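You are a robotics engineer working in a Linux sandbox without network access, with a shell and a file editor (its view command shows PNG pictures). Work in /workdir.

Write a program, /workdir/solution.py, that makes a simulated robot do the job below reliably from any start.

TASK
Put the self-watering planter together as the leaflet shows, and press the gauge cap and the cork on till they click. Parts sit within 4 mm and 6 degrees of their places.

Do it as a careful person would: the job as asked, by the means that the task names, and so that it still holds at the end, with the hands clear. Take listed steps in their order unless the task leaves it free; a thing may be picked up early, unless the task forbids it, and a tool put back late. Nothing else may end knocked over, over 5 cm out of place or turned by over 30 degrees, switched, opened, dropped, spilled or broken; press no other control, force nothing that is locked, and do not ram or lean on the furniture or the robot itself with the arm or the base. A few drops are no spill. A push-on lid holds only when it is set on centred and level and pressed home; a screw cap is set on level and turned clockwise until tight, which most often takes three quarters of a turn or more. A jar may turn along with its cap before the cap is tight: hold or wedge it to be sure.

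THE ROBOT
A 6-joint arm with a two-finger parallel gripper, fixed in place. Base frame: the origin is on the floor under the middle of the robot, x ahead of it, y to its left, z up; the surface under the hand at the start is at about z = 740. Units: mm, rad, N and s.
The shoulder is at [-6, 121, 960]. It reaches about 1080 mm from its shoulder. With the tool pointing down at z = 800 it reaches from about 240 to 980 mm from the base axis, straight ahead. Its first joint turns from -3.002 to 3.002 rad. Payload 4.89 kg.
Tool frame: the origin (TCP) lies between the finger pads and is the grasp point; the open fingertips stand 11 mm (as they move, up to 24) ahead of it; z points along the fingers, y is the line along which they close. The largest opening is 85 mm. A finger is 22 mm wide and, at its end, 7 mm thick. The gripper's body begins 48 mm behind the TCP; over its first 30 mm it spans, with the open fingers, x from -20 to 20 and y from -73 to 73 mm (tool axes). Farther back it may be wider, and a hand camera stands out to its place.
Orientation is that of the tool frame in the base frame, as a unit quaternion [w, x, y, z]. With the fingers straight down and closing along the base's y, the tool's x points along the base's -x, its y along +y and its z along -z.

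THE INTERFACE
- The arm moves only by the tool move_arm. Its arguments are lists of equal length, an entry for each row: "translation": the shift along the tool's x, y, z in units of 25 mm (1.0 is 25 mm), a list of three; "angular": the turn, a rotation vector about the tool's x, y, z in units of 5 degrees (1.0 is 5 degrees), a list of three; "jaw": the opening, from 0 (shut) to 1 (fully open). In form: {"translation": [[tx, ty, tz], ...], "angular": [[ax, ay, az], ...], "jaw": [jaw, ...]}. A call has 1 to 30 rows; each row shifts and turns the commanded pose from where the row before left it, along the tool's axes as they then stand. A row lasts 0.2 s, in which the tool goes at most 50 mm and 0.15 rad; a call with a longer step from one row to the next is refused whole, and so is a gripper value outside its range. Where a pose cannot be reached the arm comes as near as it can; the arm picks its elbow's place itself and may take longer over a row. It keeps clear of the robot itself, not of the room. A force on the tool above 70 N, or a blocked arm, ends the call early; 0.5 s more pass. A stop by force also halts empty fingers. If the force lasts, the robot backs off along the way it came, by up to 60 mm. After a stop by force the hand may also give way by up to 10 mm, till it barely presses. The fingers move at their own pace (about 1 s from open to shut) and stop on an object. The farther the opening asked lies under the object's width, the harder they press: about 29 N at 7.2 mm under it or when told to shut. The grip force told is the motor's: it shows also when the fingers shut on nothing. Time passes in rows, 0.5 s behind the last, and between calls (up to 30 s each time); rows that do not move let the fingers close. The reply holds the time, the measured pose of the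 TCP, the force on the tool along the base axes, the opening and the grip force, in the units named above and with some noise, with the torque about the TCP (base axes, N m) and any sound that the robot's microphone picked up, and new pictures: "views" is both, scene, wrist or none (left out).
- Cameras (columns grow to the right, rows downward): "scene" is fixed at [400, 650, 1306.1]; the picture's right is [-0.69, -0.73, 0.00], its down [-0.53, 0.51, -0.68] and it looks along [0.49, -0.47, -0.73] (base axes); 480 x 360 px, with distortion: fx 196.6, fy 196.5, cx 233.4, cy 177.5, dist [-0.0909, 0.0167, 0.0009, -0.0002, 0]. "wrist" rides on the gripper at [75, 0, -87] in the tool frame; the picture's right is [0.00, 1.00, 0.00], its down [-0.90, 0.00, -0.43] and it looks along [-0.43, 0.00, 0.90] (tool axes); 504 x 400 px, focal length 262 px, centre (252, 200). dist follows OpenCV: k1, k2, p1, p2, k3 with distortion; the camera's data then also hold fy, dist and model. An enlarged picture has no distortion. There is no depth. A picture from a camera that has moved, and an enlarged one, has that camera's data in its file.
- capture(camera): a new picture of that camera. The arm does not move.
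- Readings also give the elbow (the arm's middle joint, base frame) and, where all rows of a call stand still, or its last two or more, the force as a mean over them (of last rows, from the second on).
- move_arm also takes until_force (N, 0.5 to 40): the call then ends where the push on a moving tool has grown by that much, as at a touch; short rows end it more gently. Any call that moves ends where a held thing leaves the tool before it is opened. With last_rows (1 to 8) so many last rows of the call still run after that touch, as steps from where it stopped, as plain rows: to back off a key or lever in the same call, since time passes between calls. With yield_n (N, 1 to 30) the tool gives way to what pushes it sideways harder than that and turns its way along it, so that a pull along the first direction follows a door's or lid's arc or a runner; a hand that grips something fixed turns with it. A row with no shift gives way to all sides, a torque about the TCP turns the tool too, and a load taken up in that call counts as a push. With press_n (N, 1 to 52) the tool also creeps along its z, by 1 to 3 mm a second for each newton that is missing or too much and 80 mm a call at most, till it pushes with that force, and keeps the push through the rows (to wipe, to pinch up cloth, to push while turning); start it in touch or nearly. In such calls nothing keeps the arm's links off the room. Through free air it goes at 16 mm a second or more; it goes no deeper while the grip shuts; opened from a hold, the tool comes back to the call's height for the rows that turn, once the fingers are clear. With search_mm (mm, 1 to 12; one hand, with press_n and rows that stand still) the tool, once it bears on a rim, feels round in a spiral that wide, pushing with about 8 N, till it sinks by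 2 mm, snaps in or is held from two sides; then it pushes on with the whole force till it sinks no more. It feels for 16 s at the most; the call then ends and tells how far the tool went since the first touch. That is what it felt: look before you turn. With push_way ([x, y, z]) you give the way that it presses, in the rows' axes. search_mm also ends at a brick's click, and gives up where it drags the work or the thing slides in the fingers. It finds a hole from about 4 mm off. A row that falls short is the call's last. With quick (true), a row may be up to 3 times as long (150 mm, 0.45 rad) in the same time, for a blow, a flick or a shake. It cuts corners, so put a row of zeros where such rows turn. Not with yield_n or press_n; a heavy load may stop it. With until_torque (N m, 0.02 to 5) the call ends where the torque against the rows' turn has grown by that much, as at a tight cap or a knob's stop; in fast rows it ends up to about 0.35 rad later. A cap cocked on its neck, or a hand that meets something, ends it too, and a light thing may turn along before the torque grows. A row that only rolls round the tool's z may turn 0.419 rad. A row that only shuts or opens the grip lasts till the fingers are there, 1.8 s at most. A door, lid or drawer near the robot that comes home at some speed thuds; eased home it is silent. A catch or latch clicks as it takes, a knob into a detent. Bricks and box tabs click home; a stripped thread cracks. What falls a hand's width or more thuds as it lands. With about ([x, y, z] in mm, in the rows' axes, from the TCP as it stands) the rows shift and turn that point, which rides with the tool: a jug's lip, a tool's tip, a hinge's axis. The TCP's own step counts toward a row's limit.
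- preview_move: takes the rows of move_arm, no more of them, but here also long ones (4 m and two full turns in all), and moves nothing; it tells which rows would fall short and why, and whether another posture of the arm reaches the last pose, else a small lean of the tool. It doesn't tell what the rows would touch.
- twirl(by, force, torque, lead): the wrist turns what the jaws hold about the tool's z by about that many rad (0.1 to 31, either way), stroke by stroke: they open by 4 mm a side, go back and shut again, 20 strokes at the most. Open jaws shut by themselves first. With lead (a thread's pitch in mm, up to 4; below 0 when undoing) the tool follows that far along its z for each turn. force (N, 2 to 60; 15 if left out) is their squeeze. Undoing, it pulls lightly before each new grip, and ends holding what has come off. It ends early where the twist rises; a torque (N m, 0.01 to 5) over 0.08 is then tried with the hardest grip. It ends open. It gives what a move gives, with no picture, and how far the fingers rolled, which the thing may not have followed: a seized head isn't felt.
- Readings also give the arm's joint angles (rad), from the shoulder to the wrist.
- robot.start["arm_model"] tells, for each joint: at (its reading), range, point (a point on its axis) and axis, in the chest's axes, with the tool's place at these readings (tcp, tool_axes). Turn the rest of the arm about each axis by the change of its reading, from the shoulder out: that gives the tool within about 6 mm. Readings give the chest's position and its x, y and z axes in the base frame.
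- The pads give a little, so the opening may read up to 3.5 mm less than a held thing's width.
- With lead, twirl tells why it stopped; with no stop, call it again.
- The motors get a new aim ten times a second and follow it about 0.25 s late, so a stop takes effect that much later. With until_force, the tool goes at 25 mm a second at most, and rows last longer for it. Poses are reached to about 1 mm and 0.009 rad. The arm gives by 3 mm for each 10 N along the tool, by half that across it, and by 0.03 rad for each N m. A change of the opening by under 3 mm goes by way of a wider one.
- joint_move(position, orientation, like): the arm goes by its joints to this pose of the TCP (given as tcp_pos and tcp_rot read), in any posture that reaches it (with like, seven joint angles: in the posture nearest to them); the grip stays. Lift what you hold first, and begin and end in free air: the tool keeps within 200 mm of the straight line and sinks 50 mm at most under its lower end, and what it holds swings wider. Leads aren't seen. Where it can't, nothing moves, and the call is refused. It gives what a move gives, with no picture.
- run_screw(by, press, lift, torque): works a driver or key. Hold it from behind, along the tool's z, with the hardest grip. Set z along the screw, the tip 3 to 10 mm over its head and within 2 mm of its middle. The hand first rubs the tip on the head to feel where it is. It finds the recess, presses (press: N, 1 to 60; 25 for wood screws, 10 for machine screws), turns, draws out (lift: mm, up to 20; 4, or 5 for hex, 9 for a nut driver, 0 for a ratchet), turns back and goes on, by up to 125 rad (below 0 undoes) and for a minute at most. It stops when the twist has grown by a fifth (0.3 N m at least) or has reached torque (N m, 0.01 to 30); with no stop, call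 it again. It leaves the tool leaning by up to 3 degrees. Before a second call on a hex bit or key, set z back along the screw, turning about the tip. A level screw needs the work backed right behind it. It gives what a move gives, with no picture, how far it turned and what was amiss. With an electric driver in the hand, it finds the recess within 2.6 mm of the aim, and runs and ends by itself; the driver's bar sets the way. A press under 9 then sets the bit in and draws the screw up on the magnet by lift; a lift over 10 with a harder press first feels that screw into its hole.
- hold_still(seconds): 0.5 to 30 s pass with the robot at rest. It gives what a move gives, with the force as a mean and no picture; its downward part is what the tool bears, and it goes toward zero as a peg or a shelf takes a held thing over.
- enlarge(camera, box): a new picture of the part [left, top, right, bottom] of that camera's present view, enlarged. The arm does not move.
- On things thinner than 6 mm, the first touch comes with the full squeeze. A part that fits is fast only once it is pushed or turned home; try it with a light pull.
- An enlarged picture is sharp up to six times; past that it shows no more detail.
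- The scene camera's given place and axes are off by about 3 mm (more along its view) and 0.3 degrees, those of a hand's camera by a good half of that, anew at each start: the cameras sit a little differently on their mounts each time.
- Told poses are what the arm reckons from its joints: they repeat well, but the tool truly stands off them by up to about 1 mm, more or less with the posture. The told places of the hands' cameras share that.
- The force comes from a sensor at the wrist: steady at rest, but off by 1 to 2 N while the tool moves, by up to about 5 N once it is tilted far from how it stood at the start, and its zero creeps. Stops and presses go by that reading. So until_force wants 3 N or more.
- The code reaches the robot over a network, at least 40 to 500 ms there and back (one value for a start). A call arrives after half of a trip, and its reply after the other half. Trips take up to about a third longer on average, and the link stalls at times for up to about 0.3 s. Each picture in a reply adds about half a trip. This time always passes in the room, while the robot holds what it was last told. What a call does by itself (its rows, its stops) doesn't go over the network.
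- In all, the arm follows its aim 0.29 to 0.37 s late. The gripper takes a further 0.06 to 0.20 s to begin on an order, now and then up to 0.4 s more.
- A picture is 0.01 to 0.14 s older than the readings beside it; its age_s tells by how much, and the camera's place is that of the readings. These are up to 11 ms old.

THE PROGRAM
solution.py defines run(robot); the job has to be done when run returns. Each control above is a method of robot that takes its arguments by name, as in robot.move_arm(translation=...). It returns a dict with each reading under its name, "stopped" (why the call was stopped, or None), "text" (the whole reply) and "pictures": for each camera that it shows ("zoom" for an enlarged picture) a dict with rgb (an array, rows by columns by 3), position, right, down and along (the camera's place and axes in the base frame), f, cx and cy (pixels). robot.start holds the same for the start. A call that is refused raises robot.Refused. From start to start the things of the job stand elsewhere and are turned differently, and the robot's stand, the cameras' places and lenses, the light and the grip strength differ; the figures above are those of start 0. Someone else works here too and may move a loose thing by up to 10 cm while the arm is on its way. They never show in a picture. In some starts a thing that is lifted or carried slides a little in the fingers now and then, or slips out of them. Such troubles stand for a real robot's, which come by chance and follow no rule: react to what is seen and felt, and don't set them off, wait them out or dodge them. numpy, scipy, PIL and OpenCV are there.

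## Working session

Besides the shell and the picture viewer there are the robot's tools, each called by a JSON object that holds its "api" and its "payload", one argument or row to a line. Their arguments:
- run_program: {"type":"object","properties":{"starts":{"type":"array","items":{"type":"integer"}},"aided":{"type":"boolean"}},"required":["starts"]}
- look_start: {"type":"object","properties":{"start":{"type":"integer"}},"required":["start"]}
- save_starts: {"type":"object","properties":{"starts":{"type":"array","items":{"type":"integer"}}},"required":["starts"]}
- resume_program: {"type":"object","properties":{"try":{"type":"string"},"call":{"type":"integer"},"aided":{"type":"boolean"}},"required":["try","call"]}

Start 0 reads:
clock: 0.0
tcp_pos: [332.9, 300.5, 1054.3]
tcp_rot: [0.0, 0.0, 1.0, 0.0]
wrist_force: [0.0, 0.0, 0.0]
torque: [0.0, 0.0, 0.0]
width: 85.3
grip_force: 0.1
joint angles: [0.497, -0.241, 0.0, 2.009, 1.768, 1.571, 0.497]
elbow: [-32.1, -42.1, 1373.1]
chest position: [0.1, 0.1, 960.1]
chest axes: [[1.0, 0.0, 0.0], [0.0, 1.0, 0.0], [0.0, 0.0, 1.0]]
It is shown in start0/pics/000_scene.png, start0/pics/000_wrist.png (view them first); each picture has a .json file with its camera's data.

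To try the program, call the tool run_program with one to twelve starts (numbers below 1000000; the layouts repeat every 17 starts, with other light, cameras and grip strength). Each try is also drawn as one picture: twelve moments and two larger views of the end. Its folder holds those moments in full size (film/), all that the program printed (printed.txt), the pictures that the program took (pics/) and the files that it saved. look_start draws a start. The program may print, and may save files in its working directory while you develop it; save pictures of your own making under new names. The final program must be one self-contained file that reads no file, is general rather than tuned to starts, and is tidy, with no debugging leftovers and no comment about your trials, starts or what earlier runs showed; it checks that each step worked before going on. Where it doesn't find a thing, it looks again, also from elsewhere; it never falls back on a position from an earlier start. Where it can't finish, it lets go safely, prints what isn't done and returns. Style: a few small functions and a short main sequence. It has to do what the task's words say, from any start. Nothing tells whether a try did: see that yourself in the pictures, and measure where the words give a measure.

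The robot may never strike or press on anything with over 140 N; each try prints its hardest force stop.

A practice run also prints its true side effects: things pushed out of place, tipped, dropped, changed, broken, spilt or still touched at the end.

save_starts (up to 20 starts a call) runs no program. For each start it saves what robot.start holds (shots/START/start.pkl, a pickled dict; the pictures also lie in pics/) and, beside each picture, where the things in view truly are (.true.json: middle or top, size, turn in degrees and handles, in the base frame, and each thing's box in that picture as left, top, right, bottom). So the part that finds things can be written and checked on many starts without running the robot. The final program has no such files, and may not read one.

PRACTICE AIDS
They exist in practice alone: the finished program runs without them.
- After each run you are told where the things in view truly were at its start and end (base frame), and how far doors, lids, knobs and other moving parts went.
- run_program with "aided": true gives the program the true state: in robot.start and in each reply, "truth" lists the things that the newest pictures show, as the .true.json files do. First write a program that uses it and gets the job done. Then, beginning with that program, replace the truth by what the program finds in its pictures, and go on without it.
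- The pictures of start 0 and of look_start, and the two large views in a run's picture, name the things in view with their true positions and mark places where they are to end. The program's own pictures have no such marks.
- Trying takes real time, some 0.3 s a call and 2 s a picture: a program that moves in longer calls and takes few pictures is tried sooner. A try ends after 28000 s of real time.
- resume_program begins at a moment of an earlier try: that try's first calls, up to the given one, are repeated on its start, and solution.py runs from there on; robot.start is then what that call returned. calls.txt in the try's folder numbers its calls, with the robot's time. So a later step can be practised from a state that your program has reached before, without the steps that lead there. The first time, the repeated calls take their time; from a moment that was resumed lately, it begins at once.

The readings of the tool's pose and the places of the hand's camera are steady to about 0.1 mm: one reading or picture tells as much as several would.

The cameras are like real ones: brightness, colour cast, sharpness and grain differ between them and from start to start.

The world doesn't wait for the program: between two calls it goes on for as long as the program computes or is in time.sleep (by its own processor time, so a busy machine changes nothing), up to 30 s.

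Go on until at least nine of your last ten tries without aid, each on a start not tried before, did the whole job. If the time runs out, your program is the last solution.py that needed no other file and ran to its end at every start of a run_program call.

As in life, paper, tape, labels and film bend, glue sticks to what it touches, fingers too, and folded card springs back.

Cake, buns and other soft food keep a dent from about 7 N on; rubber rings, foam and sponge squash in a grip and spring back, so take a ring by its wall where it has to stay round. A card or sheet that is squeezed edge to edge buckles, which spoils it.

```bash
cd /workdir; ls -laR . | head -50; cat start0/pics/*.json
```

```text
.:
total 16
drwxr-xr-x  4 agent agent 4096 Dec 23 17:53 .
drwxr-xr-x 22 root  root  4096 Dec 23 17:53 ..
drwxr-xr-x  2 agent agent 4096 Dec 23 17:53 pics
drwxr-xr-x  3 agent agent 4096 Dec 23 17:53 start0

./pics:
total 8
drwxr-xr-x 2 agent agent 4096 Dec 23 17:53 .
drwxr-xr-x 4 agent agent 4096 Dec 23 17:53 ..

./start0:
total 12
drwxr-xr-x 3 agent agent 4096 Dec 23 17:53 .
drwxr-xr-x 4 agent agent 4096 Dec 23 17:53 ..
drwxr-xr-x 2 agent agent 4096 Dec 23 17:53 pics

./start0/pics:
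total 504
drwxr-xr-x 2 agent agent   4096 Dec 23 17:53 .
drwxr-xr-x 3 agent agent   4096 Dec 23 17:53 ..
-rw-r--r-- 1 agent agent    274 Jan  1  1970 000_scene.json
-rw-r--r-- 1 agent agent 227705 Jan  1  1970 000_scene.png
-rw-r--r-- 1 agent agent    195 Jan  1  1970 000_wrist.json
-rw-r--r-- 1 agent agent 269540 Jan  1  1970 000_wrist.png
{"position": [400.0, 650.0, 1306.1], "right": [-0.688, -0.7257, 0.0], "down": [-0.5334, 0.5057, -0.6781], "along": [0.4921, -0.4665, -0.735], "f": 196.6, "cx": 233.4, "cy": 177.5, "fy": 196.5, "dist": [-0.0909, 0.0167, 0.0009, -0.0002, 0], "model": "radial", "age_s": 0.045}{"position": [258.0, 300.6, 1140.4], "right": [0.0008, 1.0, -0.0009], "down": [0.9032, -0.0004, 0.4293], "along": [0.4293, -0.0011, -0.9032], "f": 261.9, "cx": 252.0, "cy": 200.0, "age_s": 0.043}
```

View /workdir/start0/pics/000_scene.png

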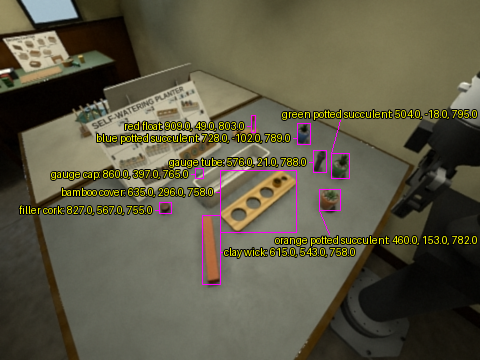

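View /workdir/start0/pics/000_wrist.png

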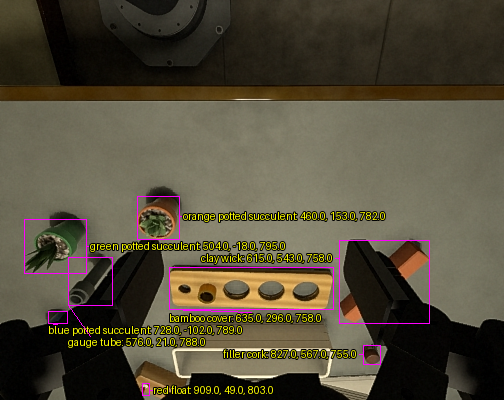

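{"api": "save_starts", "payload": {
  "starts": [0,1,2,3,4,5,6,7,8,9,10,11,12,13,14,15,16]
}}

```text
shots/0: start.pkl, pics/000_scene.true.json, pics/000_wrist.true.json
shots/1: start.pkl, pics/000_scene.true.json, pics/000_wrist.true.json
shots/2: start.pkl, pics/000_scene.true.json, pics/000_wrist.true.json
shots/3: start.pkl, pics/000_scene.true.json, pics/000_wrist.true.json
shots/4: start.pkl, pics/000_scene.true.json, pics/000_wrist.true.json
shots/5: start.pkl, pics/000_scene.true.json, pics/000_wrist.true.json
shots/6: start.pkl, pics/000_scene.true.json, pics/000_wrist.true.json
shots/7: start.pkl, pics/000_scene.true.json, pics/000_wrist.true.json
shots/8: start.pkl, pics/000_scene.true.json, pics/000_wrist.true.json
shots/9: start.pkl, pics/000_scene.true.json, pics/000_wrist.true.json
shots/10: start.pkl, pics/000_scene.true.json, pics/000_wrist.true.json
shots/11: start.pkl, pics/000_scene.true.json, pics/000_wrist.true.json
shots/12: start.pkl, pics/000_scene.true.json, pics/000_wrist.true.json
shots/13: start.pkl, pics/000_scene.true.json, pics/000_wrist.true.json
shots/14: start.pkl, pics/000_scene.true.json, pics/000_wrist.true.json
shots/15: start.pkl, pics/000_scene.true.json, pics/000_wrist.true.json
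shots/16: start.pkl, pics/000_scene.true.json, pics/000_wrist.true.json
```

```bash
cd /workdir; ls -R shots | head -30; cat shots/0/pics/*true.json; nproc; free -g; python3 -c "import cv2, scipy, numpy; print(cv2.__version__, scipy.__version__, numpy.__version__)"; python3 --version; pip list 2>/dev/null
```

```text
shots:
0
1
10
11
12
13
14
15
16
2
3
4
5
6
7
8
9

shots/0:
pics
start.pkl

shots/0/pics:
000_scene.json
000_scene.png
000_scene.true.json
000_wrist.json
000_wrist.png
000_wrist.true.json
{"time_s": 0.0, "things": [{"name": "clay wick", "centre": [615.0, 543.0, 758.0], "size": [190.0, 30.0, 37.0], "yaw": -33.0, "tilt": 0, "foot_top_z": [740.0, 777.0], "box": [202, 215, 220, 284]}, {"name": "bamboo cover", "centre": [635.0, 296.0, 758.0], "size": [310.0, 90.0, 36.0], "yaw": -92.0, "tilt": 0, "foot_top_z": [740.0, 776.0], "box": [220, 170, 296, 232]}, {"name": "green potted succulent", "centre": [504.0, -18.0, 795.0], "size": [57.0, 57.0, 110.0], "yaw": 106.0, "tilt": 0, "foot_top_z": [740.0, 850.0], "box": [331, 153, 349, 178]}, {"name": "orange potted succulent", "centre": [460.0, 153.0, 782.0], "size": [57.0, 57.0, 83.0], "yaw": -141.0, "tilt": 0, "foot_top_z": [740.0, 823.0], "box": [319, 189, 340, 210]}, {"name": "blue potted succulent", "centre": [728.0, -102.0, 789.0], "size": [57.0, 57.0, 99.0], "yaw": 107.0, "tilt": 0, "foot_top_z": [740.0, 839.0], "box": [297, 123, 310, 144]}, {"name": "gauge tube", "centre": [576.0, 21.0, 788.0], "size": [31.0, 29.0, 96.0], "yaw": 140.0, "tilt": 0, "foot_top_z": [740.0, 836.0], "box": [313, 150, 326, 172]}, {"name": "red float", "centre": [909.0, 49.0, 803.0], "size": [14.0, 14.0, 114.0], "yaw": -128.0, "tilt": 0, "foot_top_z": [746.0, 860.0], "box": [251, 115, 255, 132]}, {"name": "gauge cap", "centre": [860.0, 397.0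, 765.0], "size": [31.0, 31.0, 51.0], "yaw": -57.0, "tilt": 0, "foot_top_z": [740.0, 791.0], "box": [195, 168, 203, 178]}, {"name": "filler cork", "centre": [827.0, 567.0, 755.0], "size": [32.0, 32.0, 29.0], "yaw": -174.0, "tilt": 0, "foot_top_z": [740.0, 769.0], "box": [159, 202, 171, 213]}]}{"time_s": 0.0, "things": [{"name": "clay wick", "centre": [615.0, 543.0, 758.0], "size": [190.0, 30.0, 37.0], "yaw": -33.0, "tilt": 0, "foot_top_z": [740.0, 777.0], "box": [339, 240, 429, 323]}, {"name": "bamboo cover", "centre": [635.0, 296.0, 758.0], "size": [310.0, 90.0, 36.0], "yaw": -92.0, "tilt": 0, "foot_top_z": [740.0, 776.0], "box": [169, 267, 333, 309]}, {"name": "green potted succulent", "centre": [504.0, -18.0, 795.0], "size": [57.0, 57.0, 110.0], "yaw": 106.0, "tilt": 0, "foot_top_z": [740.0, 850.0], "box": [24, 219, 86, 273]}, {"name": "orange potted succulent", "centre": [460.0, 153.0, 782.0], "size": [57.0, 57.0, 83.0], "yaw": -141.0, "tilt": 0, "foot_top_z": [740.0, 823.0], "box": [137, 196, 179, 239]}, {"name": "blue potted succulent", "centre": [728.0, -102.0, 789.0], "size": [57.0, 57.0, 99.0], "yaw": 107.0, "tilt": 0, "foot_top_z": [740.0, 839.0], "box": [48, 311, 67, 323]}, {"name": "gauge tube", "centre": [576.0, 21.0, 788.0], "size": [31.0, 29.0, 96.0], "yaw": 140.0, "tilt": 0, "foot_top_z": [740.0, 836.0], "box": [68, 257, 112, 305]}, {"name": "red float", "centre": [909.0, 49.0, 803.0], "size": [14.0, 14.0, 114.0], "yaw": -128.0, "tilt": 0, "foot_top_z": [746.0, 860.0], "box": [142, 383, 149, 395]}, {"name": "gauge cap", "centre": [860.0, 397.0, 765.0], "size": [31.0, 31.0, 51.0], "yaw": -57.0, "tilt": 0, "foot_top_z": [740.0, 791.0]}, {"name": "filler cork", "centre": [827.0, 567.0, 755.0], "size": [32.0, 32.0, 29.0], "yaw": -174.0, "tilt": 0, "foot_top_z":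 [740.0, 769.0], "box": [363, 345, 380, 364]}]}2
               total        used        free      shared  buff/cache   available
Mem:               3           0           3           0           0           3
Swap:              0           0           0
4.12.0 1.16.1 2.3.5
Python 3.13.15
```

```bash
cd /workdir; cat > /tmp/a.py <<'E'
import pickle, json, numpy as np, cv2
d=pickle.load(open('shots/0/start.pkl','rb'))
for k,v in d.items():
    if k=='pictures':
        for c,p in v.items(): print(c,{a:(b if a!='rgb' else b.shape) for a,b in p.items()})
    else: print(k,v)
ims=[];imw=[]
for s in range(17):
    d=pickle.load(open(f'shots/{s}/start.pkl','rb'))
    t=json.load(open(f'shots/{s}/pics/000_scene.true.json'))
    print(s,d['tcp_pos'],d['tcp_rot'],d['pictures']['scene']['position'],d['pictures']['scene']['along'],d['pictures']['scene']['f'],d['pictures']['scene']['rgb'].shape,d['pictures']['wrist']['rgb'].shape,d['pictures']['wrist']['f'], d['chest position'] if 'chest position' in d else '')
    for th in t['things']: print('    ',th['name'],th['centre'],th['size'],th['yaw'],th['tilt'],th['foot_top_z'])
E
python3 /tmp/a.py
```

```text
stopped None
text clock: 0.0
tcp_pos: [332.9, 300.5, 1054.3]
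tcp_rot: [0.0, 0.0, 1.0, 0.0]
wrist_force: [0.0, 0.0, 0.0]
torque: [0.0, 0.0, 0.0]
width: 85.3
grip_force: 0.1
joint angles: [0.497, -0.241, 0.0, 2.009, 1.768, 1.571, 0.497]
elbow: [-32.1, -42.1, 1373.1]
chest position: [0.1, 0.1, 960.1]
chest axes: [[1.0, 0.0, 0.0], [0.0, 1.0, 0.0], [0.0, 0.0, 1.0]]
clock 0.0
tcp_pos [332.9, 300.5, 1054.3]
tcp_rot [0.0, 0.0, 1.0, 0.0]
wrist_force [0.0, 0.0, 0.0]
torque [0.0, 0.0, 0.0]
width 85.3
grip_force 0.1
joint angles [0.497, -0.241, 0.0, 2.009, 1.768, 1.571, 0.497]
elbow [-32.1, -42.1, 1373.1]
chest position [0.1, 0.1, 960.1]
chest axes [[1.0, 0.0, 0.0], [0.0, 1.0, 0.0], [0.0, 0.0, 1.0]]
scene {'position': array([ 400. ,  650. , 1306.1]), 'right': array([-0.688 , -0.7257,  0.    ]), 'down': array([-0.5334,  0.5057, -0.6781]), 'along': array([ 0.4921, -0.4665, -0.735 ]), 'f': 196.6, 'cx': 233.4, 'cy': 177.5, 'fy': 196.5, 'dist': array([-0.0909,  0.0167,  0.0009, -0.0002,  0.    ]), 'model': 'radial', 'age_s': 0.045, 'rgb': (360, 480, 3)}
wrist {'position': array([ 258. ,  300.6, 1140.4]), 'right': array([ 8.e-04,  1.e+00, -9.e-04]), 'down': array([ 9.032e-01, -4.000e-04,  4.293e-01]), 'along': array([ 0.4293, -0.0011, -0.9032]), 'f': 261.9, 'cx': 252.0, 'cy': 200.0, 'age_s': 0.043, 'rgb': (400, 504, 3)}
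arm_model {'at': [0.4969, -0.24103, 0.0, 2.00852, 1.76819, 1.5708, 0.49759], 'range': [[-2.96706, 2.96706], [-1.65806, 1.95477], [0.0, 0.0], [0.03491, 2.86234], [-1.15192, 4.76475], [-2.96706, 2.96706], [-3.05433, 3.05433]], 'point': [[60.0, 0.0, 0.0], [-5.8, 121.3, 0.0], [-5.8, 121.3, 0.0], [-32.5, -42.2, 412.7], [305.5, 141.1, 336.0], [244.9, 252.7, 336.0], [332.9, 300.4, 236.1]], 'axis': [[0.0, 0.0, 1.0], [-0.4767, 0.8791, 0.0], [0.0, 0.0, 0.0], [-0.4767, 0.8791, 0.0], [0.4767, -0.8791, 0.0], [-0.8791, -0.4767, -0.0006], [0.0005, 0.0002, -1.0]], 'slides': [False, False, False, False, False, False, False], 'tcp': [332.9, 300.4, 94.1], 'tool_axes': [[-1.0, 0.0007, -0.0005], [0.0007, 1.0, 0.0002], [0.0005, 0.0002, -1.0]]}
0 [332.9, 300.5, 1054.3] [0.0, 0.0, 1.0, 0.0] [ 400.   650.  1306.1] [ 0.4921 -0.4665 -0.735 ] 196.6 (360, 480, 3) (400, 504, 3) 261.9 [0.1, 0.1, 960.1]
     clay wick [615.0, 543.0, 758.0] [190.0, 30.0, 37.0] -33.0 0 [740.0, 777.0]
     bamboo cover [635.0, 296.0, 758.0] [310.0, 90.0, 36.0] -92.0 0 [740.0, 776.0]
     green potted succulent [504.0, -18.0, 795.0] [57.0, 57.0, 110.0] 106.0 0 [740.0, 850.0]
     orange potted succulent [460.0, 153.0, 782.0] [57.0, 57.0, 83.0] -141.0 0 [740.0, 823.0]
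     blue potted succulent [728.0, -102.0, 789.0] [57.0, 57.0, 99.0] 107.0 0 [740.0, 839.0]
     gauge tube [576.0, 21.0, 788.0] [31.0, 29.0, 96.0] 140.0 0 [740.0, 836.0]
     red float [909.0, 49.0, 803.0] [14.0, 14.0, 114.0] -128.0 0 [746.0, 860.0]
     gauge cap [860.0, 397.0, 765.0] [31.0, 31.0, 51.0] -57.0 0 [740.0, 791.0]
     filler cork [827.0, 567.0, 755.0] [32.0, 32.0, 29.0] -174.0 0 [740.0, 769.0]
1 [569.7, 136.2, 1093.3] [0.0, 0.0, 1.0, 0.0] [  50.   500.  1466.1] [ 0.6955 -0.1348 -0.7058] 253.9 (360, 480, 3) (400, 504, 3) 261.9 [-0.0, -0.5, 960.1]
     clay wick [752.0, 491.0, 758.0] [190.0, 30.0, 37.0] -1.0 0 [740.0, 777.0]
     bamboo cover [455.0, 297.0, 758.0] [310.0, 90.0, 36.0] -108.0 0 [740.0, 776.0]
     green potted succulent [546.0, -103.0, 795.0] [57.0, 57.0, 110.0] -87.0 0 [740.0, 850.0]
     orange potted succulent [779.0, -172.0, 782.0] [57.0, 57.0, 83.0] -114.0 0 [740.0, 823.0]
     blue potted succulent [610.0, 207.0, 789.0] [57.0, 57.0, 99.0] 42.0 0 [740.0, 839.0]
     gauge tube [764.0, -9.0, 788.0] [31.0, 29.0, 96.0] -166.0 0 [740.0, 836.0]
     red float [691.0, -73.0, 803.0] [14.0, 14.0, 114.0] -93.0 0 [746.0, 860.0]
     gauge cap [616.0, 371.0, 765.0] [31.0, 31.0, 51.0] 123.0 0 [740.0, 791.0]
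     filler cork [710.0, 606.0, 755.0] [32.0, 32.0, 29.0] -68.0 0 [740.0, 769.0]
     ceramic trough [720.0, 200.0, 777.0] [310.0, 90.0, 75.0] -90.0 0 [740.0, 815.0]
     gauge holder [694.0, -41.0, 758.0] [120.0, 49.0, 36.0] -93.0 0 [740.0, 776.0]
2 [559.2, -37.0, 1083.3] [0.0, 0.0, 1.0, 0.0] [  50.   500.  1466.1] [ 0.6378 -0.3616 -0.68  ] 252.6 (360, 480, 3) (400, 504, 3) 261.9 [-0.1, -0.0, 960.0]
     clay wick [803.0, 567.0, 758.0] [190.0, 30.0, 37.0] -24.0 0 [740.0, 777.0]
     bamboo cover [406.0, 208.0, 758.0] [310.0, 90.0, 36.0] 8.0 0 [740.0, 776.0]
     green potted succulent [565.0, 11.0, 795.0] [57.0, 57.0, 110.0] 129.0 0 [740.0, 850.0]
     orange potted succulent [643.0, -129.0, 782.0] [57.0, 57.0, 83.0] -16.0 0 [740.0, 823.0]
     blue potted succulent [442.0, 24.0, 789.0] [57.0, 57.0, 99.0] -96.0 0 [740.0, 839.0]
     gauge tube [539.0, -189.0, 788.0] [31.0, 29.0, 96.0] 42.0 0 [740.0, 836.0]
     red float [771.0, -144.0, 803.0] [14.0, 14.0, 114.0] -88.0 0 [746.0, 860.0]
     gauge cap [566.0, 331.0, 765.0] [31.0, 31.0, 51.0] -83.0 0 [740.0, 791.0]
     filler cork [679.0, 351.0, 755.0] [32.0, 32.0, 29.0] 163.0 0 [740.0, 769.0]
     ceramic trough [670.0, 150.0, 777.0] [310.0, 90.0, 75.0] -90.0 0 [740.0, 815.0]
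     gauge holder [771.0, -112.0, 758.0] [120.0, 49.0, 36.0] -88.0 0 [740.0, 776.0]
3 [480.0, -47.2, 1027.5] [0.0, -0.001, 1.0, 0.0] [  50.   500.  1466.1] [ 0.5797 -0.1779 -0.7951] 284.5 (360, 480, 3) (400, 504, 3) 261.9 [-0.1, 0.1, 959.9]
     clay wick [579.0, 605.0, 758.0] [190.0, 30.0, 37.0] -129.0 0 [740.0, 777.0]
     bamboo cover [443.0, 367.0, 758.0] [310.0, 90.0, 36.0] -26.0 0 [740.0, 776.0]
     green potted succulent [715.0, -51.0, 795.0] [57.0, 57.0, 110.0] -95.0 0 [740.0, 850.0]
     orange potted succulent [526.0, 105.0, 782.0] [57.0, 57.0, 83.0] 76.0 0 [740.0, 823.0]
     blue potted succulent [623.0, 8.0, 789.0] [57.0, 57.0, 99.0] 66.0 0 [740.0, 839.0]
     gauge tube [581.0, -73.0, 788.0] [31.0, 29.0, 96.0] -161.0 0 [740.0, 836.0]
     red float [792.0, -63.0, 803.0] [14.0, 14.0, 114.0] -104.0 0 [746.0, 860.0]
     gauge cap [792.0, 679.0, 765.0] [31.0, 31.0, 51.0] 44.0 0 [740.0, 791.0]
     filler cork [732.0, 564.0, 755.0] [32.0, 32.0, 29.0] 141.0 0 [740.0, 769.0]
     gauge holder [800.0, -32.0, 758.0] [120.0, 49.0, 36.0] -104.0 0 [740.0, 776.0]
4 [399.8, 382.7, 1042.7] [0.0, 0.0, 1.0, 0.0] [  50.   500.  1306.1] [ 0.7301 -0.1841 -0.658 ] 270.2 (360, 480, 3) (400, 504, 3) 261.9 [-0.0, -0.0, 960.0]
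     clay wick [648.0, 524.0, 758.0] [190.0, 30.0, 37.0] 28.0 0 [740.0, 777.0]
     bamboo cover [437.0, 187.0, 758.0] [310.0, 90.0, 36.0] -62.0 0 [740.0, 776.0]
     green potted succulent [639.0, 4.0, 795.0] [57.0, 57.0, 110.0] -128.0 0 [740.0, 850.0]
     orange potted succulent [630.0, -142.0, 782.0] [57.0, 57.0, 83.0] -71.0 0 [740.0, 823.0]
     blue potted succulent [721.0, -112.0, 789.0] [57.0, 57.0, 99.0] 76.0 0 [740.0, 839.0]
     gauge tube [760.0, 327.0, 788.0] [31.0, 29.0, 96.0] -149.0 0 [740.0, 836.0]
     red float [765.0, 16.0, 803.0] [14.0, 14.0, 114.0] -89.0 0 [746.0, 860.0]
     gauge cap [766.0, 420.0, 765.0] [31.0, 31.0, 51.0] -9.0 0 [740.0, 791.0]
     filler cork [455.0, 553.0, 755.0] [32.0, 32.0, 29.0] 100.0 0 [740.0, 769.0]
     ceramic trough [670.0, 250.0, 777.0] [310.0, 90.0, 75.0] -90.0 0 [740.0, 815.0]
5 [491.0, 273.1, 1005.2] [0.0, 0.0, 1.0, 0.0] [ 400.   650.  1306.2] [ 0.5941 -0.2978 -0.7473] 208.8 (360, 480, 3) (400, 504, 3) 261.9 [-0.0, 0.0, 960.0]
     clay wick [482.0, 529.0, 758.0] [190.0, 30.0, 37.0] -9.0 0 [740.0, 777.0]
     bamboo cover [548.0, 189.0, 758.0] [310.0, 90.0, 36.0] -41.0 0 [740.0, 776.0]
     green potted succulent [780.0, 82.0, 795.0] [57.0, 57.0, 110.0] 56.0 0 [740.0, 850.0]
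     orange potted succulent [587.0, -16.0, 782.0] [57.0, 57.0, 83.0] 34.0 0 [740.0, 823.0]
     blue potted succulent [695.0, -91.0, 789.0] [57.0, 57.0, 99.0] -86.0 0 [740.0, 839.0]
     gauge tube [883.0, 357.0, 788.0] [31.0, 29.0, 96.0] 168.0 0 [740.0, 836.0]
     red float [909.0, 25.0, 803.0] [14.0, 14.0, 114.0] -62.0 0 [746.0, 860.0]
     gauge cap [632.0, 444.0, 765.0] [31.0, 31.0, 51.0] 111.0 0 [740.0, 791.0]
     filler cork [814.0, 517.0, 755.0] [32.0, 32.0, 29.0] 86.0 0 [740.0, 769.0]
     ceramic trough [770.0, 300.0, 777.0] [310.0, 90.0, 75.0] -90.0 0 [740.0, 815.0]
6 [557.6, -308.5, 1064.2] [0.001, 0.0, 1.0, -0.001] [  50.   500.  1306.1] [ 0.687  -0.142  -0.7126] 211.7 (360, 480, 3) (400, 504, 3) 261.9 [-0.1, 0.2, 960.0]
     clay wick [390.0, 564.0, 758.0] [190.0, 30.0, 37.0] 138.0 0 [740.0, 777.0]
     bamboo cover [461.0, 213.0, 758.0] [310.0, 90.0, 36.0] -79.0 0 [740.0, 776.0]
     green potted succulent [876.0, -92.0, 795.0] [57.0, 57.0, 110.0] 141.0 0 [740.0, 850.0]
     orange potted succulent [683.0, -127.0, 782.0] [57.0, 57.0, 83.0] 93.0 0 [740.0, 823.0]
     blue potted succulent [508.0, -60.0, 789.0] [57.0, 57.0, 99.0] -99.0 0 [740.0, 839.0]
     gauge tube [713.0, -262.0, 788.0] [31.0, 29.0, 96.0] -126.0 0 [740.0, 836.0]
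     red float [773.0, -101.0, 803.0] [14.0, 14.0, 114.0] -85.0 0 [746.0, 860.0]
     gauge cap [679.0, 463.0, 765.0] [31.0, 31.0, 51.0] -53.0 0 [740.0, 791.0]
     filler cork [642.0, 399.0, 755.0] [32.0, 32.0, 29.0] 4.0 0 [740.0, 769.0]
     gauge holder [770.0, -69.0, 758.0] [120.0, 49.0, 36.0] -85.0 0 [740.0, 776.0]
7 [344.0, 448.5, 1002.5] [0.0, -0.001, 1.0, 0.0] [ 400.   500.  1306.2] [ 0.2318 -0.4002 -0.8866] 247.8 (360, 480, 3) (400, 504, 3) 261.9 [0.0, -0.1, 960.1]
     clay wick [796.0, 602.0, 758.0] [190.0, 30.0, 37.0] 35.0 0 [740.0, 777.0]
     bamboo cover [432.0, 92.0, 758.0] [310.0, 90.0, 36.0] 25.0 0 [740.0, 776.0]
     green potted succulent [654.0, -78.0, 795.0] [57.0, 57.0, 110.0] 89.0 0 [740.0, 850.0]
     orange potted succulent [862.0, -108.0, 782.0] [57.0, 57.0, 83.0] 178.0 0 [740.0, 823.0]
     blue potted succulent [489.0, -207.0, 789.0] [57.0, 57.0, 99.0] 67.0 0 [740.0, 839.0]
     gauge tube [497.0, -104.0, 788.0] [31.0, 29.0, 96.0] 118.0 0 [740.0, 836.0]
     red float [785.0, -50.0, 803.0] [14.0, 14.0, 114.0] -88.0 0 [746.0, 860.0]
     gauge cap [384.0, 424.0, 765.0] [31.0, 31.0, 51.0] -26.0 0 [740.0, 791.0]
     filler cork [523.0, 267.0, 755.0] [32.0, 32.0, 29.0] -31.0 0 [740.0, 769.0]
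8 [495.9, 229.3, 1046.6] [0.0, 0.0, 1.0, 0.0] [ 400.   650.  1306.1] [ 0.3922 -0.231  -0.8904] 204.8 (360, 480, 3) (400, 504, 3) 261.9 [0.1, 0.1, 960.0]
     clay wick [498.0, 693.0, 758.0] [190.0, 30.0, 37.0] 141.0 0 [740.0, 777.0]
     bamboo cover [421.0, 309.0, 758.0] [310.0, 90.0, 36.0] -118.0 0 [740.0, 776.0]
     green potted succulent [839.0, -56.0, 795.0] [57.0, 57.0, 110.0] 16.0 0 [740.0, 850.0]
     orange potted succulent [421.0, -14.0, 782.0] [57.0, 57.0, 83.0] 154.0 0 [740.0, 823.0]
     blue potted succulent [451.0, 90.0, 789.0] [57.0, 57.0, 99.0] 19.0 0 [740.0, 839.0]
     gauge tube [770.0, 365.0, 788.0] [31.0, 29.0, 96.0] -16.0 0 [740.0, 836.0]
     red float [620.0, -11.0, 803.0] [14.0, 14.0, 114.0] -94.0 0 [746.0, 860.0]
     gauge cap [735.0, 563.0, 765.0] [31.0, 31.0, 51.0] -171.0 0 [740.0, 791.0]
     filler cork [674.0, 508.0, 755.0] [32.0, 32.0, 29.0] 168.0 0 [740.0, 769.0]
     ceramic trough [670.0, 300.0, 777.0] [310.0, 90.0, 75.0] -90.0 0 [740.0, 815.0]
     gauge holder [623.0, 20.0, 758.0] [120.0, 49.0, 36.0] -94.0 0 [740.0, 776.0]
9 [278.5, 398.4, 1039.0] [0.002, 0.0, 1.0, -0.001] [ 400.   500.  1306.2] [ 0.1164 -0.5785 -0.8073] 190.8 (360, 480, 3) (400, 504, 3) 261.9 [-0.0, 0.1, 960.0]
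     clay wick [719.0, 647.0, 758.0] [190.0, 30.0, 37.0] -87.0 0 [740.0, 777.0]
     bamboo cover [510.0, 271.0, 758.0] [310.0, 90.0, 36.0] 146.0 0 [740.0, 776.0]
     green potted succulent [895.0, -89.0, 795.0] [57.0, 57.0, 110.0] 35.0 0 [740.0, 850.0]
     orange potted succulent [538.0, -13.0, 782.0] [57.0, 57.0, 83.0] 38.0 0 [740.0, 823.0]
     blue potted succulent [765.0, -133.0, 789.0] [57.0, 57.0, 99.0] 52.0 0 [740.0, 839.0]
     gauge tube [869.0, 106.0, 788.0] [31.0, 29.0, 96.0] -38.0 0 [740.0, 836.0]
     red float [777.0, -25.0, 803.0] [14.0, 14.0, 114.0] -99.0 0 [746.0, 860.0]
     gauge cap [587.0, 435.0, 765.0] [31.0, 31.0, 51.0] 62.0 0 [740.0, 791.0]
     filler cork [814.0, 448.0, 755.0] [32.0, 32.0, 29.0] 104.0 0 [740.0, 769.0]
10 [288.1, 361.5, 1056.0] [0.001, -0.003, 1.0, 0.001] [ 220.   650.  1306.2] [ 0.4324 -0.5944 -0.6781] 283.3 (360, 480, 3) (400, 504, 3) 261.9 [-0.1, -0.0, 960.1]
     clay wick [737.0, 499.0, 758.0] [190.0, 30.0, 37.0] 30.0 0 [740.0, 777.0]
     bamboo cover [500.0, 170.0, 758.0] [310.0, 90.0, 36.0] -28.0 0 [740.0, 776.0]
     green potted succulent [878.0, 152.0, 795.0] [57.0, 57.0, 110.0] 82.0 0 [740.0, 850.0]
     orange potted succulent [661.0, -114.0, 782.0] [57.0, 57.0, 83.0] 126.0 0 [740.0, 823.0]
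     blue potted succulent [874.0, -187.0, 789.0] [57.0, 57.0, 99.0] -118.0 0 [740.0, 839.0]
     gauge tube [606.0, 20.0, 788.0] [31.0, 29.0, 96.0] -168.0 0 [740.0, 836.0]
     red float [839.0, -63.0, 803.0] [14.0, 14.0, 114.0] -94.0 0 [746.0, 860.0]
     gauge cap [566.0, 472.0, 765.0] [31.0, 31.0, 51.0] -91.0 0 [740.0, 791.0]
     filler cork [863.0, 397.0, 755.0] [32.0, 32.0, 29.0] -78.0 0 [740.0, 769.0]
11 [501.1, 281.3, 1018.8] [0.0, 0.0, 1.0, 0.0] [  50.   650.  1306.1] [ 0.5739 -0.5125 -0.6388] 280.9 (360, 480, 3) (400, 504, 3) 261.9 [0.1, 0.0, 959.9]
     clay wick [623.0, 606.0, 758.0] [190.0, 30.0, 37.0] 9.0 0 [740.0, 777.0]
     bamboo cover [474.0, 392.0, 758.0] [310.0, 90.0, 36.0] 179.0 0 [740.0, 776.0]
     green potted succulent [472.0, 167.0, 795.0] [57.0, 57.0, 110.0] -7.0 0 [740.0, 850.0]
     orange potted succulent [558.0, 205.0, 782.0] [57.0, 57.0, 83.0] 27.0 0 [740.0, 823.0]
     blue potted succulent [533.0, -4.0, 789.0] [57.0, 57.0, 99.0] -151.0 0 [740.0, 839.0]
     gauge tube [738.0, -127.0, 788.0] [31.0, 29.0, 96.0] -40.0 0 [740.0, 836.0]
     red float [806.0, -9.0, 803.0] [14.0, 14.0, 114.0] -88.0 0 [746.0, 860.0]
     gauge cap [818.0, 338.0, 765.0] [31.0, 31.0, 51.0] -127.0 0 [740.0, 791.0]
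     filler cork [827.0, 521.0, 755.0] [32.0, 32.0, 29.0] -157.0 0 [740.0, 769.0]
     ceramic trough [720.0, 300.0, 777.0] [310.0, 90.0, 75.0] -90.0 0 [740.0, 815.0]
12 [298.4, 357.2, 1082.1] [0.0, 0.0, 1.0, -0.001] [ 400.   650.  1306.1] [ 0.0073 -0.5735 -0.8192] 221.7 (360, 480, 3) (400, 504, 3) 261.9 [-0.1, 0.0, 960.1]
     clay wick [634.0, 560.0, 758.0] [190.0, 30.0, 37.0] -88.0 0 [740.0, 777.0]
     bamboo cover [494.0, 276.0, 758.0] [310.0, 90.0, 36.0] -85.0 0 [740.0, 776.0]
     green potted succulent [625.0, 54.0, 795.0] [57.0, 57.0, 110.0] 85.0 0 [740.0, 850.0]
     orange potted succulent [871.0, 175.0, 782.0] [57.0, 57.0, 83.0] -78.0 0 [740.0, 823.0]
     blue potted succulent [766.0, 62.0, 789.0] [57.0, 57.0, 99.0] -121.0 0 [740.0, 839.0]
     gauge tube [739.0, -84.0, 788.0] [31.0, 29.0, 96.0] 35.0 0 [740.0, 836.0]
     red float [908.0, 16.0, 803.0] [14.0, 14.0, 114.0] -84.0 0 [746.0, 860.0]
     gauge cap [859.0, 519.0, 765.0] [31.0, 31.0, 51.0] -33.0 0 [740.0, 791.0]
     filler cork [547.0, 611.0, 755.0] [32.0, 32.0, 29.0] 55.0 0 [740.0, 769.0]
13 [328.4, 546.3, 1068.4] [0.0, 0.0, 1.0, 0.0] [ 400.   650.  1306.1] [ 0.1879 -0.63   -0.7535] 229.1 (360, 480, 3) (400, 504, 3) 261.9 [0.1, -0.0, 960.1]
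     clay wick [614.0, 526.0, 758.0] [190.0, 30.0, 37.0] 91.0 0 [740.0, 777.0]
     bamboo cover [478.0, 186.0, 758.0] [310.0, 90.0, 36.0] -119.0 0 [740.0, 776.0]
     green potted succulent [667.0, -13.0, 795.0] [57.0, 57.0, 110.0] -77.0 0 [740.0, 850.0]
     orange potted succulent [915.0, 63.0, 782.0] [57.0, 57.0, 83.0] -152.0 0 [740.0, 823.0]
     blue potted succulent [570.0, -166.0, 789.0] [57.0, 57.0, 99.0] 81.0 0 [740.0, 839.0]
     gauge tube [821.0, 316.0, 788.0] [31.0, 29.0, 96.0] 53.0 0 [740.0, 836.0]
     red float [795.0, -23.0, 803.0] [14.0, 14.0, 114.0] -93.0 0 [746.0, 860.0]
     gauge cap [790.0, 462.0, 765.0] [31.0, 31.0, 51.0] 65.0 0 [740.0, 791.0]
     filler cork [810.0, 542.0, 755.0] [32.0, 32.0, 29.0] -112.0 0 [740.0, 769.0]
14 [560.1, 13.6, 1071.5] [0.0, 0.0, 1.0, 0.0] [ 400.   500.  1466.1] [ 0.4975 -0.1518 -0.8541] 241.5 (360, 480, 3) (400, 504, 3) 261.9 [-0.2, -0.1, 960.1]
     clay wick [612.0, 626.0, 758.0] [190.0, 30.0, 37.0] 6.0 0 [740.0, 777.0]
     bamboo cover [630.0, 195.0, 758.0] [310.0, 90.0, 36.0] -73.0 0 [740.0, 776.0]
     green potted succulent [782.0, -40.0, 795.0] [57.0, 57.0, 110.0] 122.0 0 [740.0, 850.0]
     orange potted succulent [547.0, -49.0, 782.0] [57.0, 57.0, 83.0] 28.0 0 [740.0, 823.0]
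     blue potted succulent [723.0, -136.0, 789.0] [57.0, 57.0, 99.0] -24.0 0 [740.0, 839.0]
     gauge tube [916.0, 0.0, 788.0] [31.0, 29.0, 96.0] 166.0 0 [740.0, 836.0]
     red float [1005.0, 4.0, 803.0] [14.0, 14.0, 114.0] -85.0 0 [746.0, 860.0]
     gauge cap [696.0, 524.0, 765.0] [31.0, 31.0, 51.0] 74.0 0 [740.0, 791.0]
     filler cork [689.0, 458.0, 755.0] [32.0, 32.0, 29.0] 104.0 0 [740.0, 769.0]
     ceramic trough [820.0, 200.0, 777.0] [310.0, 90.0, 75.0] -90.0 0 [740.0, 815.0]
15 [484.5, -81.5, 1052.5] [0.0, -0.001, 1.0, 0.0] [  50.   500.  1466.1] [ 0.5938 -0.5098 -0.6225] 240.1 (360, 480, 3) (400, 504, 3) 261.9 [-0.0, -0.0, 960.1]
     clay wick [404.0, 328.0, 758.0] [190.0, 30.0, 37.0] -139.0 0 [740.0, 777.0]
     bamboo cover [567.0, 174.0, 758.0] [310.0, 90.0, 36.0] -90.0 0 [740.0, 776.0]
     green potted succulent [706.0, -149.0, 795.0] [57.0, 57.0, 110.0] -71.0 0 [740.0, 850.0]
     orange potted succulent [822.0, 133.0, 782.0] [57.0, 57.0, 83.0] 82.0 0 [740.0, 823.0]
     blue potted succulent [707.0, -43.0, 789.0] [57.0, 57.0, 99.0] -101.0 0 [740.0, 839.0]
     gauge tube [629.0, -37.0, 788.0] [31.0, 29.0, 96.0] 22.0 0 [740.0, 836.0]
     red float [867.0, -77.0, 803.0] [14.0, 14.0, 114.0] -96.0 0 [746.0, 860.0]
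     gauge cap [668.0, 641.0, 765.0] [31.0, 31.0, 51.0] 75.0 0 [740.0, 791.0]
     filler cork [614.0, 553.0, 755.0] [32.0, 32.0, 29.0] 24.0 0 [740.0, 769.0]
16 [496.5, -65.7, 1015.0] [0.0, 0.0, 1.0, 0.0] [ 400.   500.  1306.1] [ 0.3768 -0.3652 -0.8513] 205.7 (360, 480, 3) (400, 504, 3) 261.9 [-0.2, 0.1, 960.0]
     clay wick [707.0, 653.0, 758.0] [190.0, 30.0, 37.0] -23.0 0 [740.0, 777.0]
     bamboo cover [503.0, 148.0, 758.0] [310.0, 90.0, 36.0] -98.0 0 [740.0, 776.0]
     green potted succulent [873.0, -20.0, 795.0] [57.0, 57.0, 110.0] 81.0 0 [740.0, 850.0]
     orange potted succulent [798.0, -141.0, 782.0] [57.0, 57.0, 83.0] 3.0 0 [740.0, 823.0]
     blue potted succulent [630.0, -19.0, 789.0] [57.0, 57.0, 99.0] -88.0 0 [740.0, 839.0]
     gauge tube [765.0, 263.0, 788.0] [31.0, 29.0, 96.0] 99.0 0 [740.0, 836.0]
     red float [767.0, 11.0, 803.0] [14.0, 14.0, 114.0] -90.0 0 [746.0, 860.0]
     gauge cap [759.0, 325.0, 765.0] [31.0, 31.0, 51.0] -145.0 0 [740.0, 791.0]
     filler cork [732.0, 536.0, 755.0] [32.0, 32.0, 29.0] 63.0 0 [740.0, 769.0]
     gauge holder [767.0, 43.0, 758.0] [120.0, 49.0, 36.0] -90.0 0 [740.0, 776.0]
     ceramic trough [670.0, 200.0, 777.0] [310.0, 90.0, 75.0] -90.0 0 [740.0, 815.0]
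```

```bash
cd /workdir; mkdir -p dev; cat > /tmp/a.py <<'E'
import pickle, json, numpy as np, cv2
ims=[];imw=[]
for s in range(17):
    d=pickle.load(open(f'shots/{s}/start.pkl','rb'))
    ims.append(d['pictures']['scene']['rgb'][:,:,::-1].copy())
    imw.append(d['pictures']['wrist']['rgb'][:,:,::-1].copy())
    cv2.putText(ims[-1],str(s),(5,20),0,0.7,(0,255,255),2)
ims.append(ims[0]*0)
cv2.imwrite('dev/s_a.png',np.vstack([np.hstack(ims[i*3:i*3+3]) for i in range(3)]))
cv2.imwrite('dev/s_b.png',np.vstack([np.hstack(ims[9+i*3:9+i*3+3]) for i in range(3)]))
E
python3 /tmp/a.py
```

```text
(no output)
```

View /workdir/dev/s_a.png

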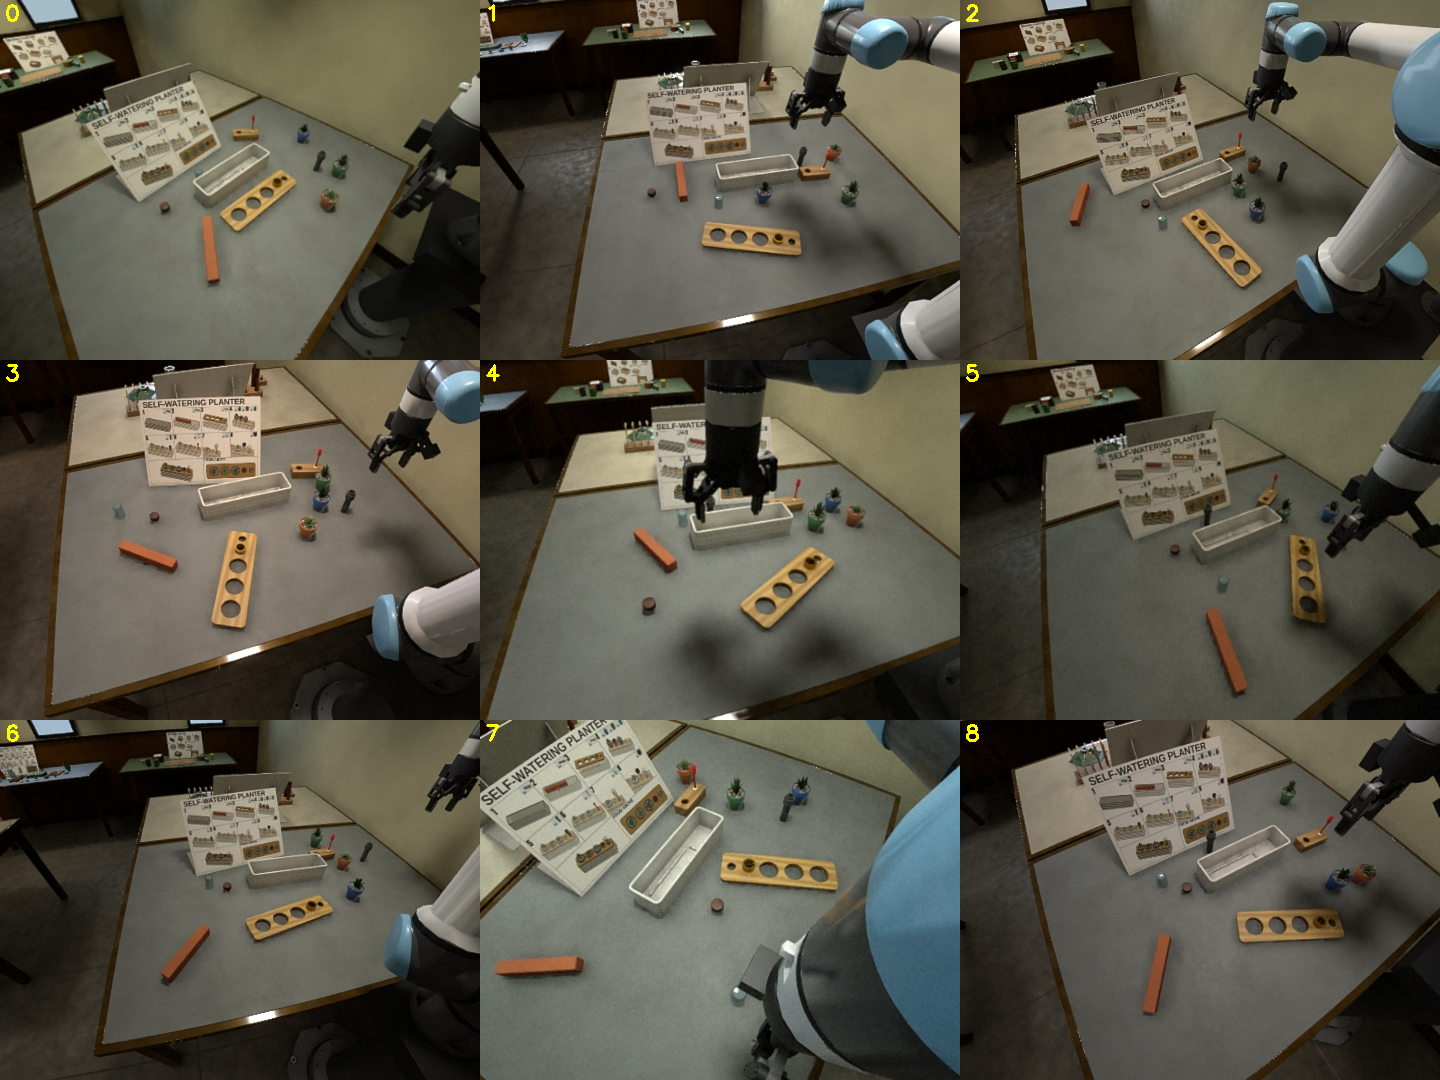

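View /workdir/dev/s_b.png

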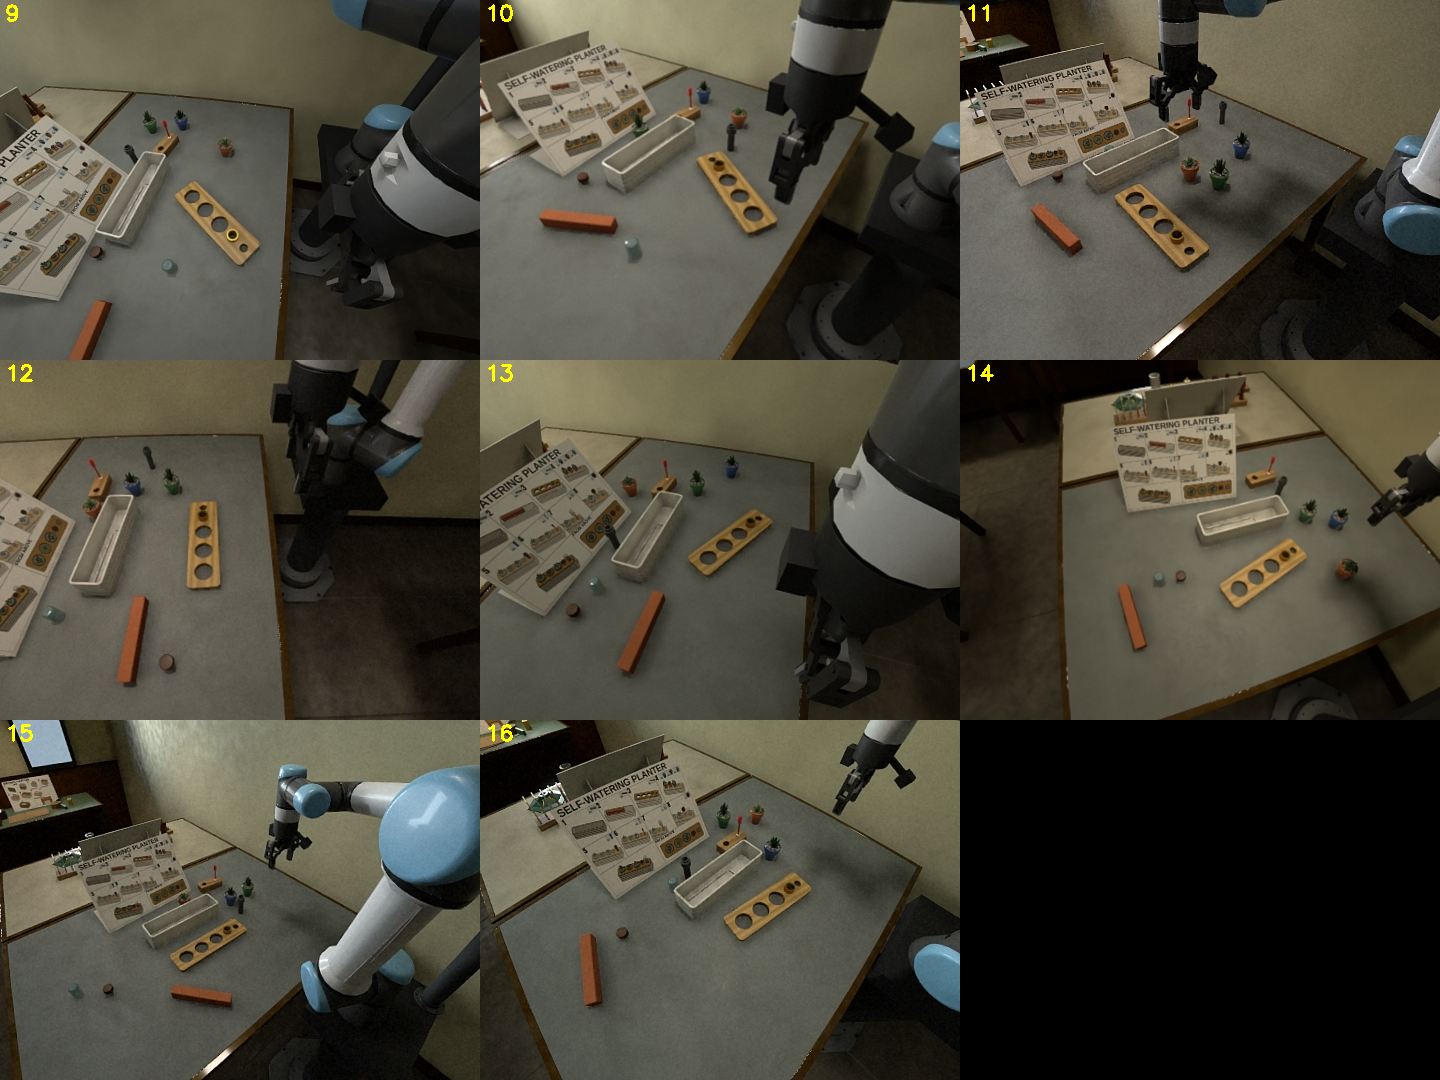

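```bash
cd /workdir; cat > dev/base.py <<'E'
import numpy as np, cv2
from scipy.spatial.transform import Rotation as Rot

def q2R(q):
    return Rot.from_quat([q[1], q[2], q[3], q[0]]).as_matrix()
def R2q(R):
    x, y, z, w = Rot.from_matrix(R).as_quat()
    return [float(w), float(x), float(y), float(z)]
DOWN = np.diag([-1., 1., -1.])
def Rz(a): return Rot.from_euler('z', a, degrees=True).as_matrix()
def Ry(a): return Rot.from_euler('y', a, degrees=True).as_matrix()
def Rx(a): return Rot.from_euler('x', a, degrees=True).as_matrix()

class Arm:
    def __init__(s, robot):
        s.r = robot; s.last = robot.start; s.jaw = 1.0
        s.sync()
    def sync(s):
        s.p = np.array(s.last['tcp_pos'], float); s.R = q2R(s.last['tcp_rot'])
    def go(s, p, R=None, jaw=None, step=40., astep=7., hold=0, **kw):
        R = s.R if R is None else R
        p = np.array(p, float)
        if jaw is not None: s.jaw = jaw
        rv = Rot.from_matrix(s.R.T @ R).as_rotvec()
        n = max(1, int(np.ceil(max(np.linalg.norm(p - s.p) / step, np.degrees(np.linalg.norm(rv)) / astep))))
        T, A = [], []
        Rc = s.R.copy()
        for i in range(n):
            T.append((Rc.T @ (p - s.p) / n / 25).tolist()); A.append((np.degrees(rv) / n / 5).tolist())
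            Rc = Rc @ Rot.from_rotvec(rv / n).as_matrix()
        for i in range(hold): T.append([0,0,0]); A.append([0,0,0])
        for i in range(0, len(T), 30):
            k = dict(kw)
            if i + 30 < len(T): k.pop('views', None)
            s.last = s.r.move_arm(translation=T[i:i+30], angular=A[i:i+30], jaw=[s.jaw]*len(T[i:i+30]), **k)
            if s.last['stopped']: break
        if s.last['stopped']:
            print('stopped', s.last['stopped']); s.sync()
        else:
            s.p, s.R = p, R
        return s.last
E
cat dev/base.py > solution.py; cat >> solution.py <<'E'
def run(robot):
    a = Arm(robot)
    r = robot.enlarge(camera='scene', box=[130, 30, 270, 135])
    print(r['text'])
    r = a.go([560, 330, 1100], Ry(-30) @ DOWN, views='both')
    print(r['text'])
    r = a.go([660, 330, 1050], Ry(-30) @ DOWN, views='both')
    print(r['text'])
    r = robot.enlarge(camera='wrist', box=[126, 100, 378, 300])
    print(r['text'])
    print({k:(v if k!='rgb' else v.shape) for k,v in r['pictures']['zoom'].items()})
E
```

```text
(no output)
```

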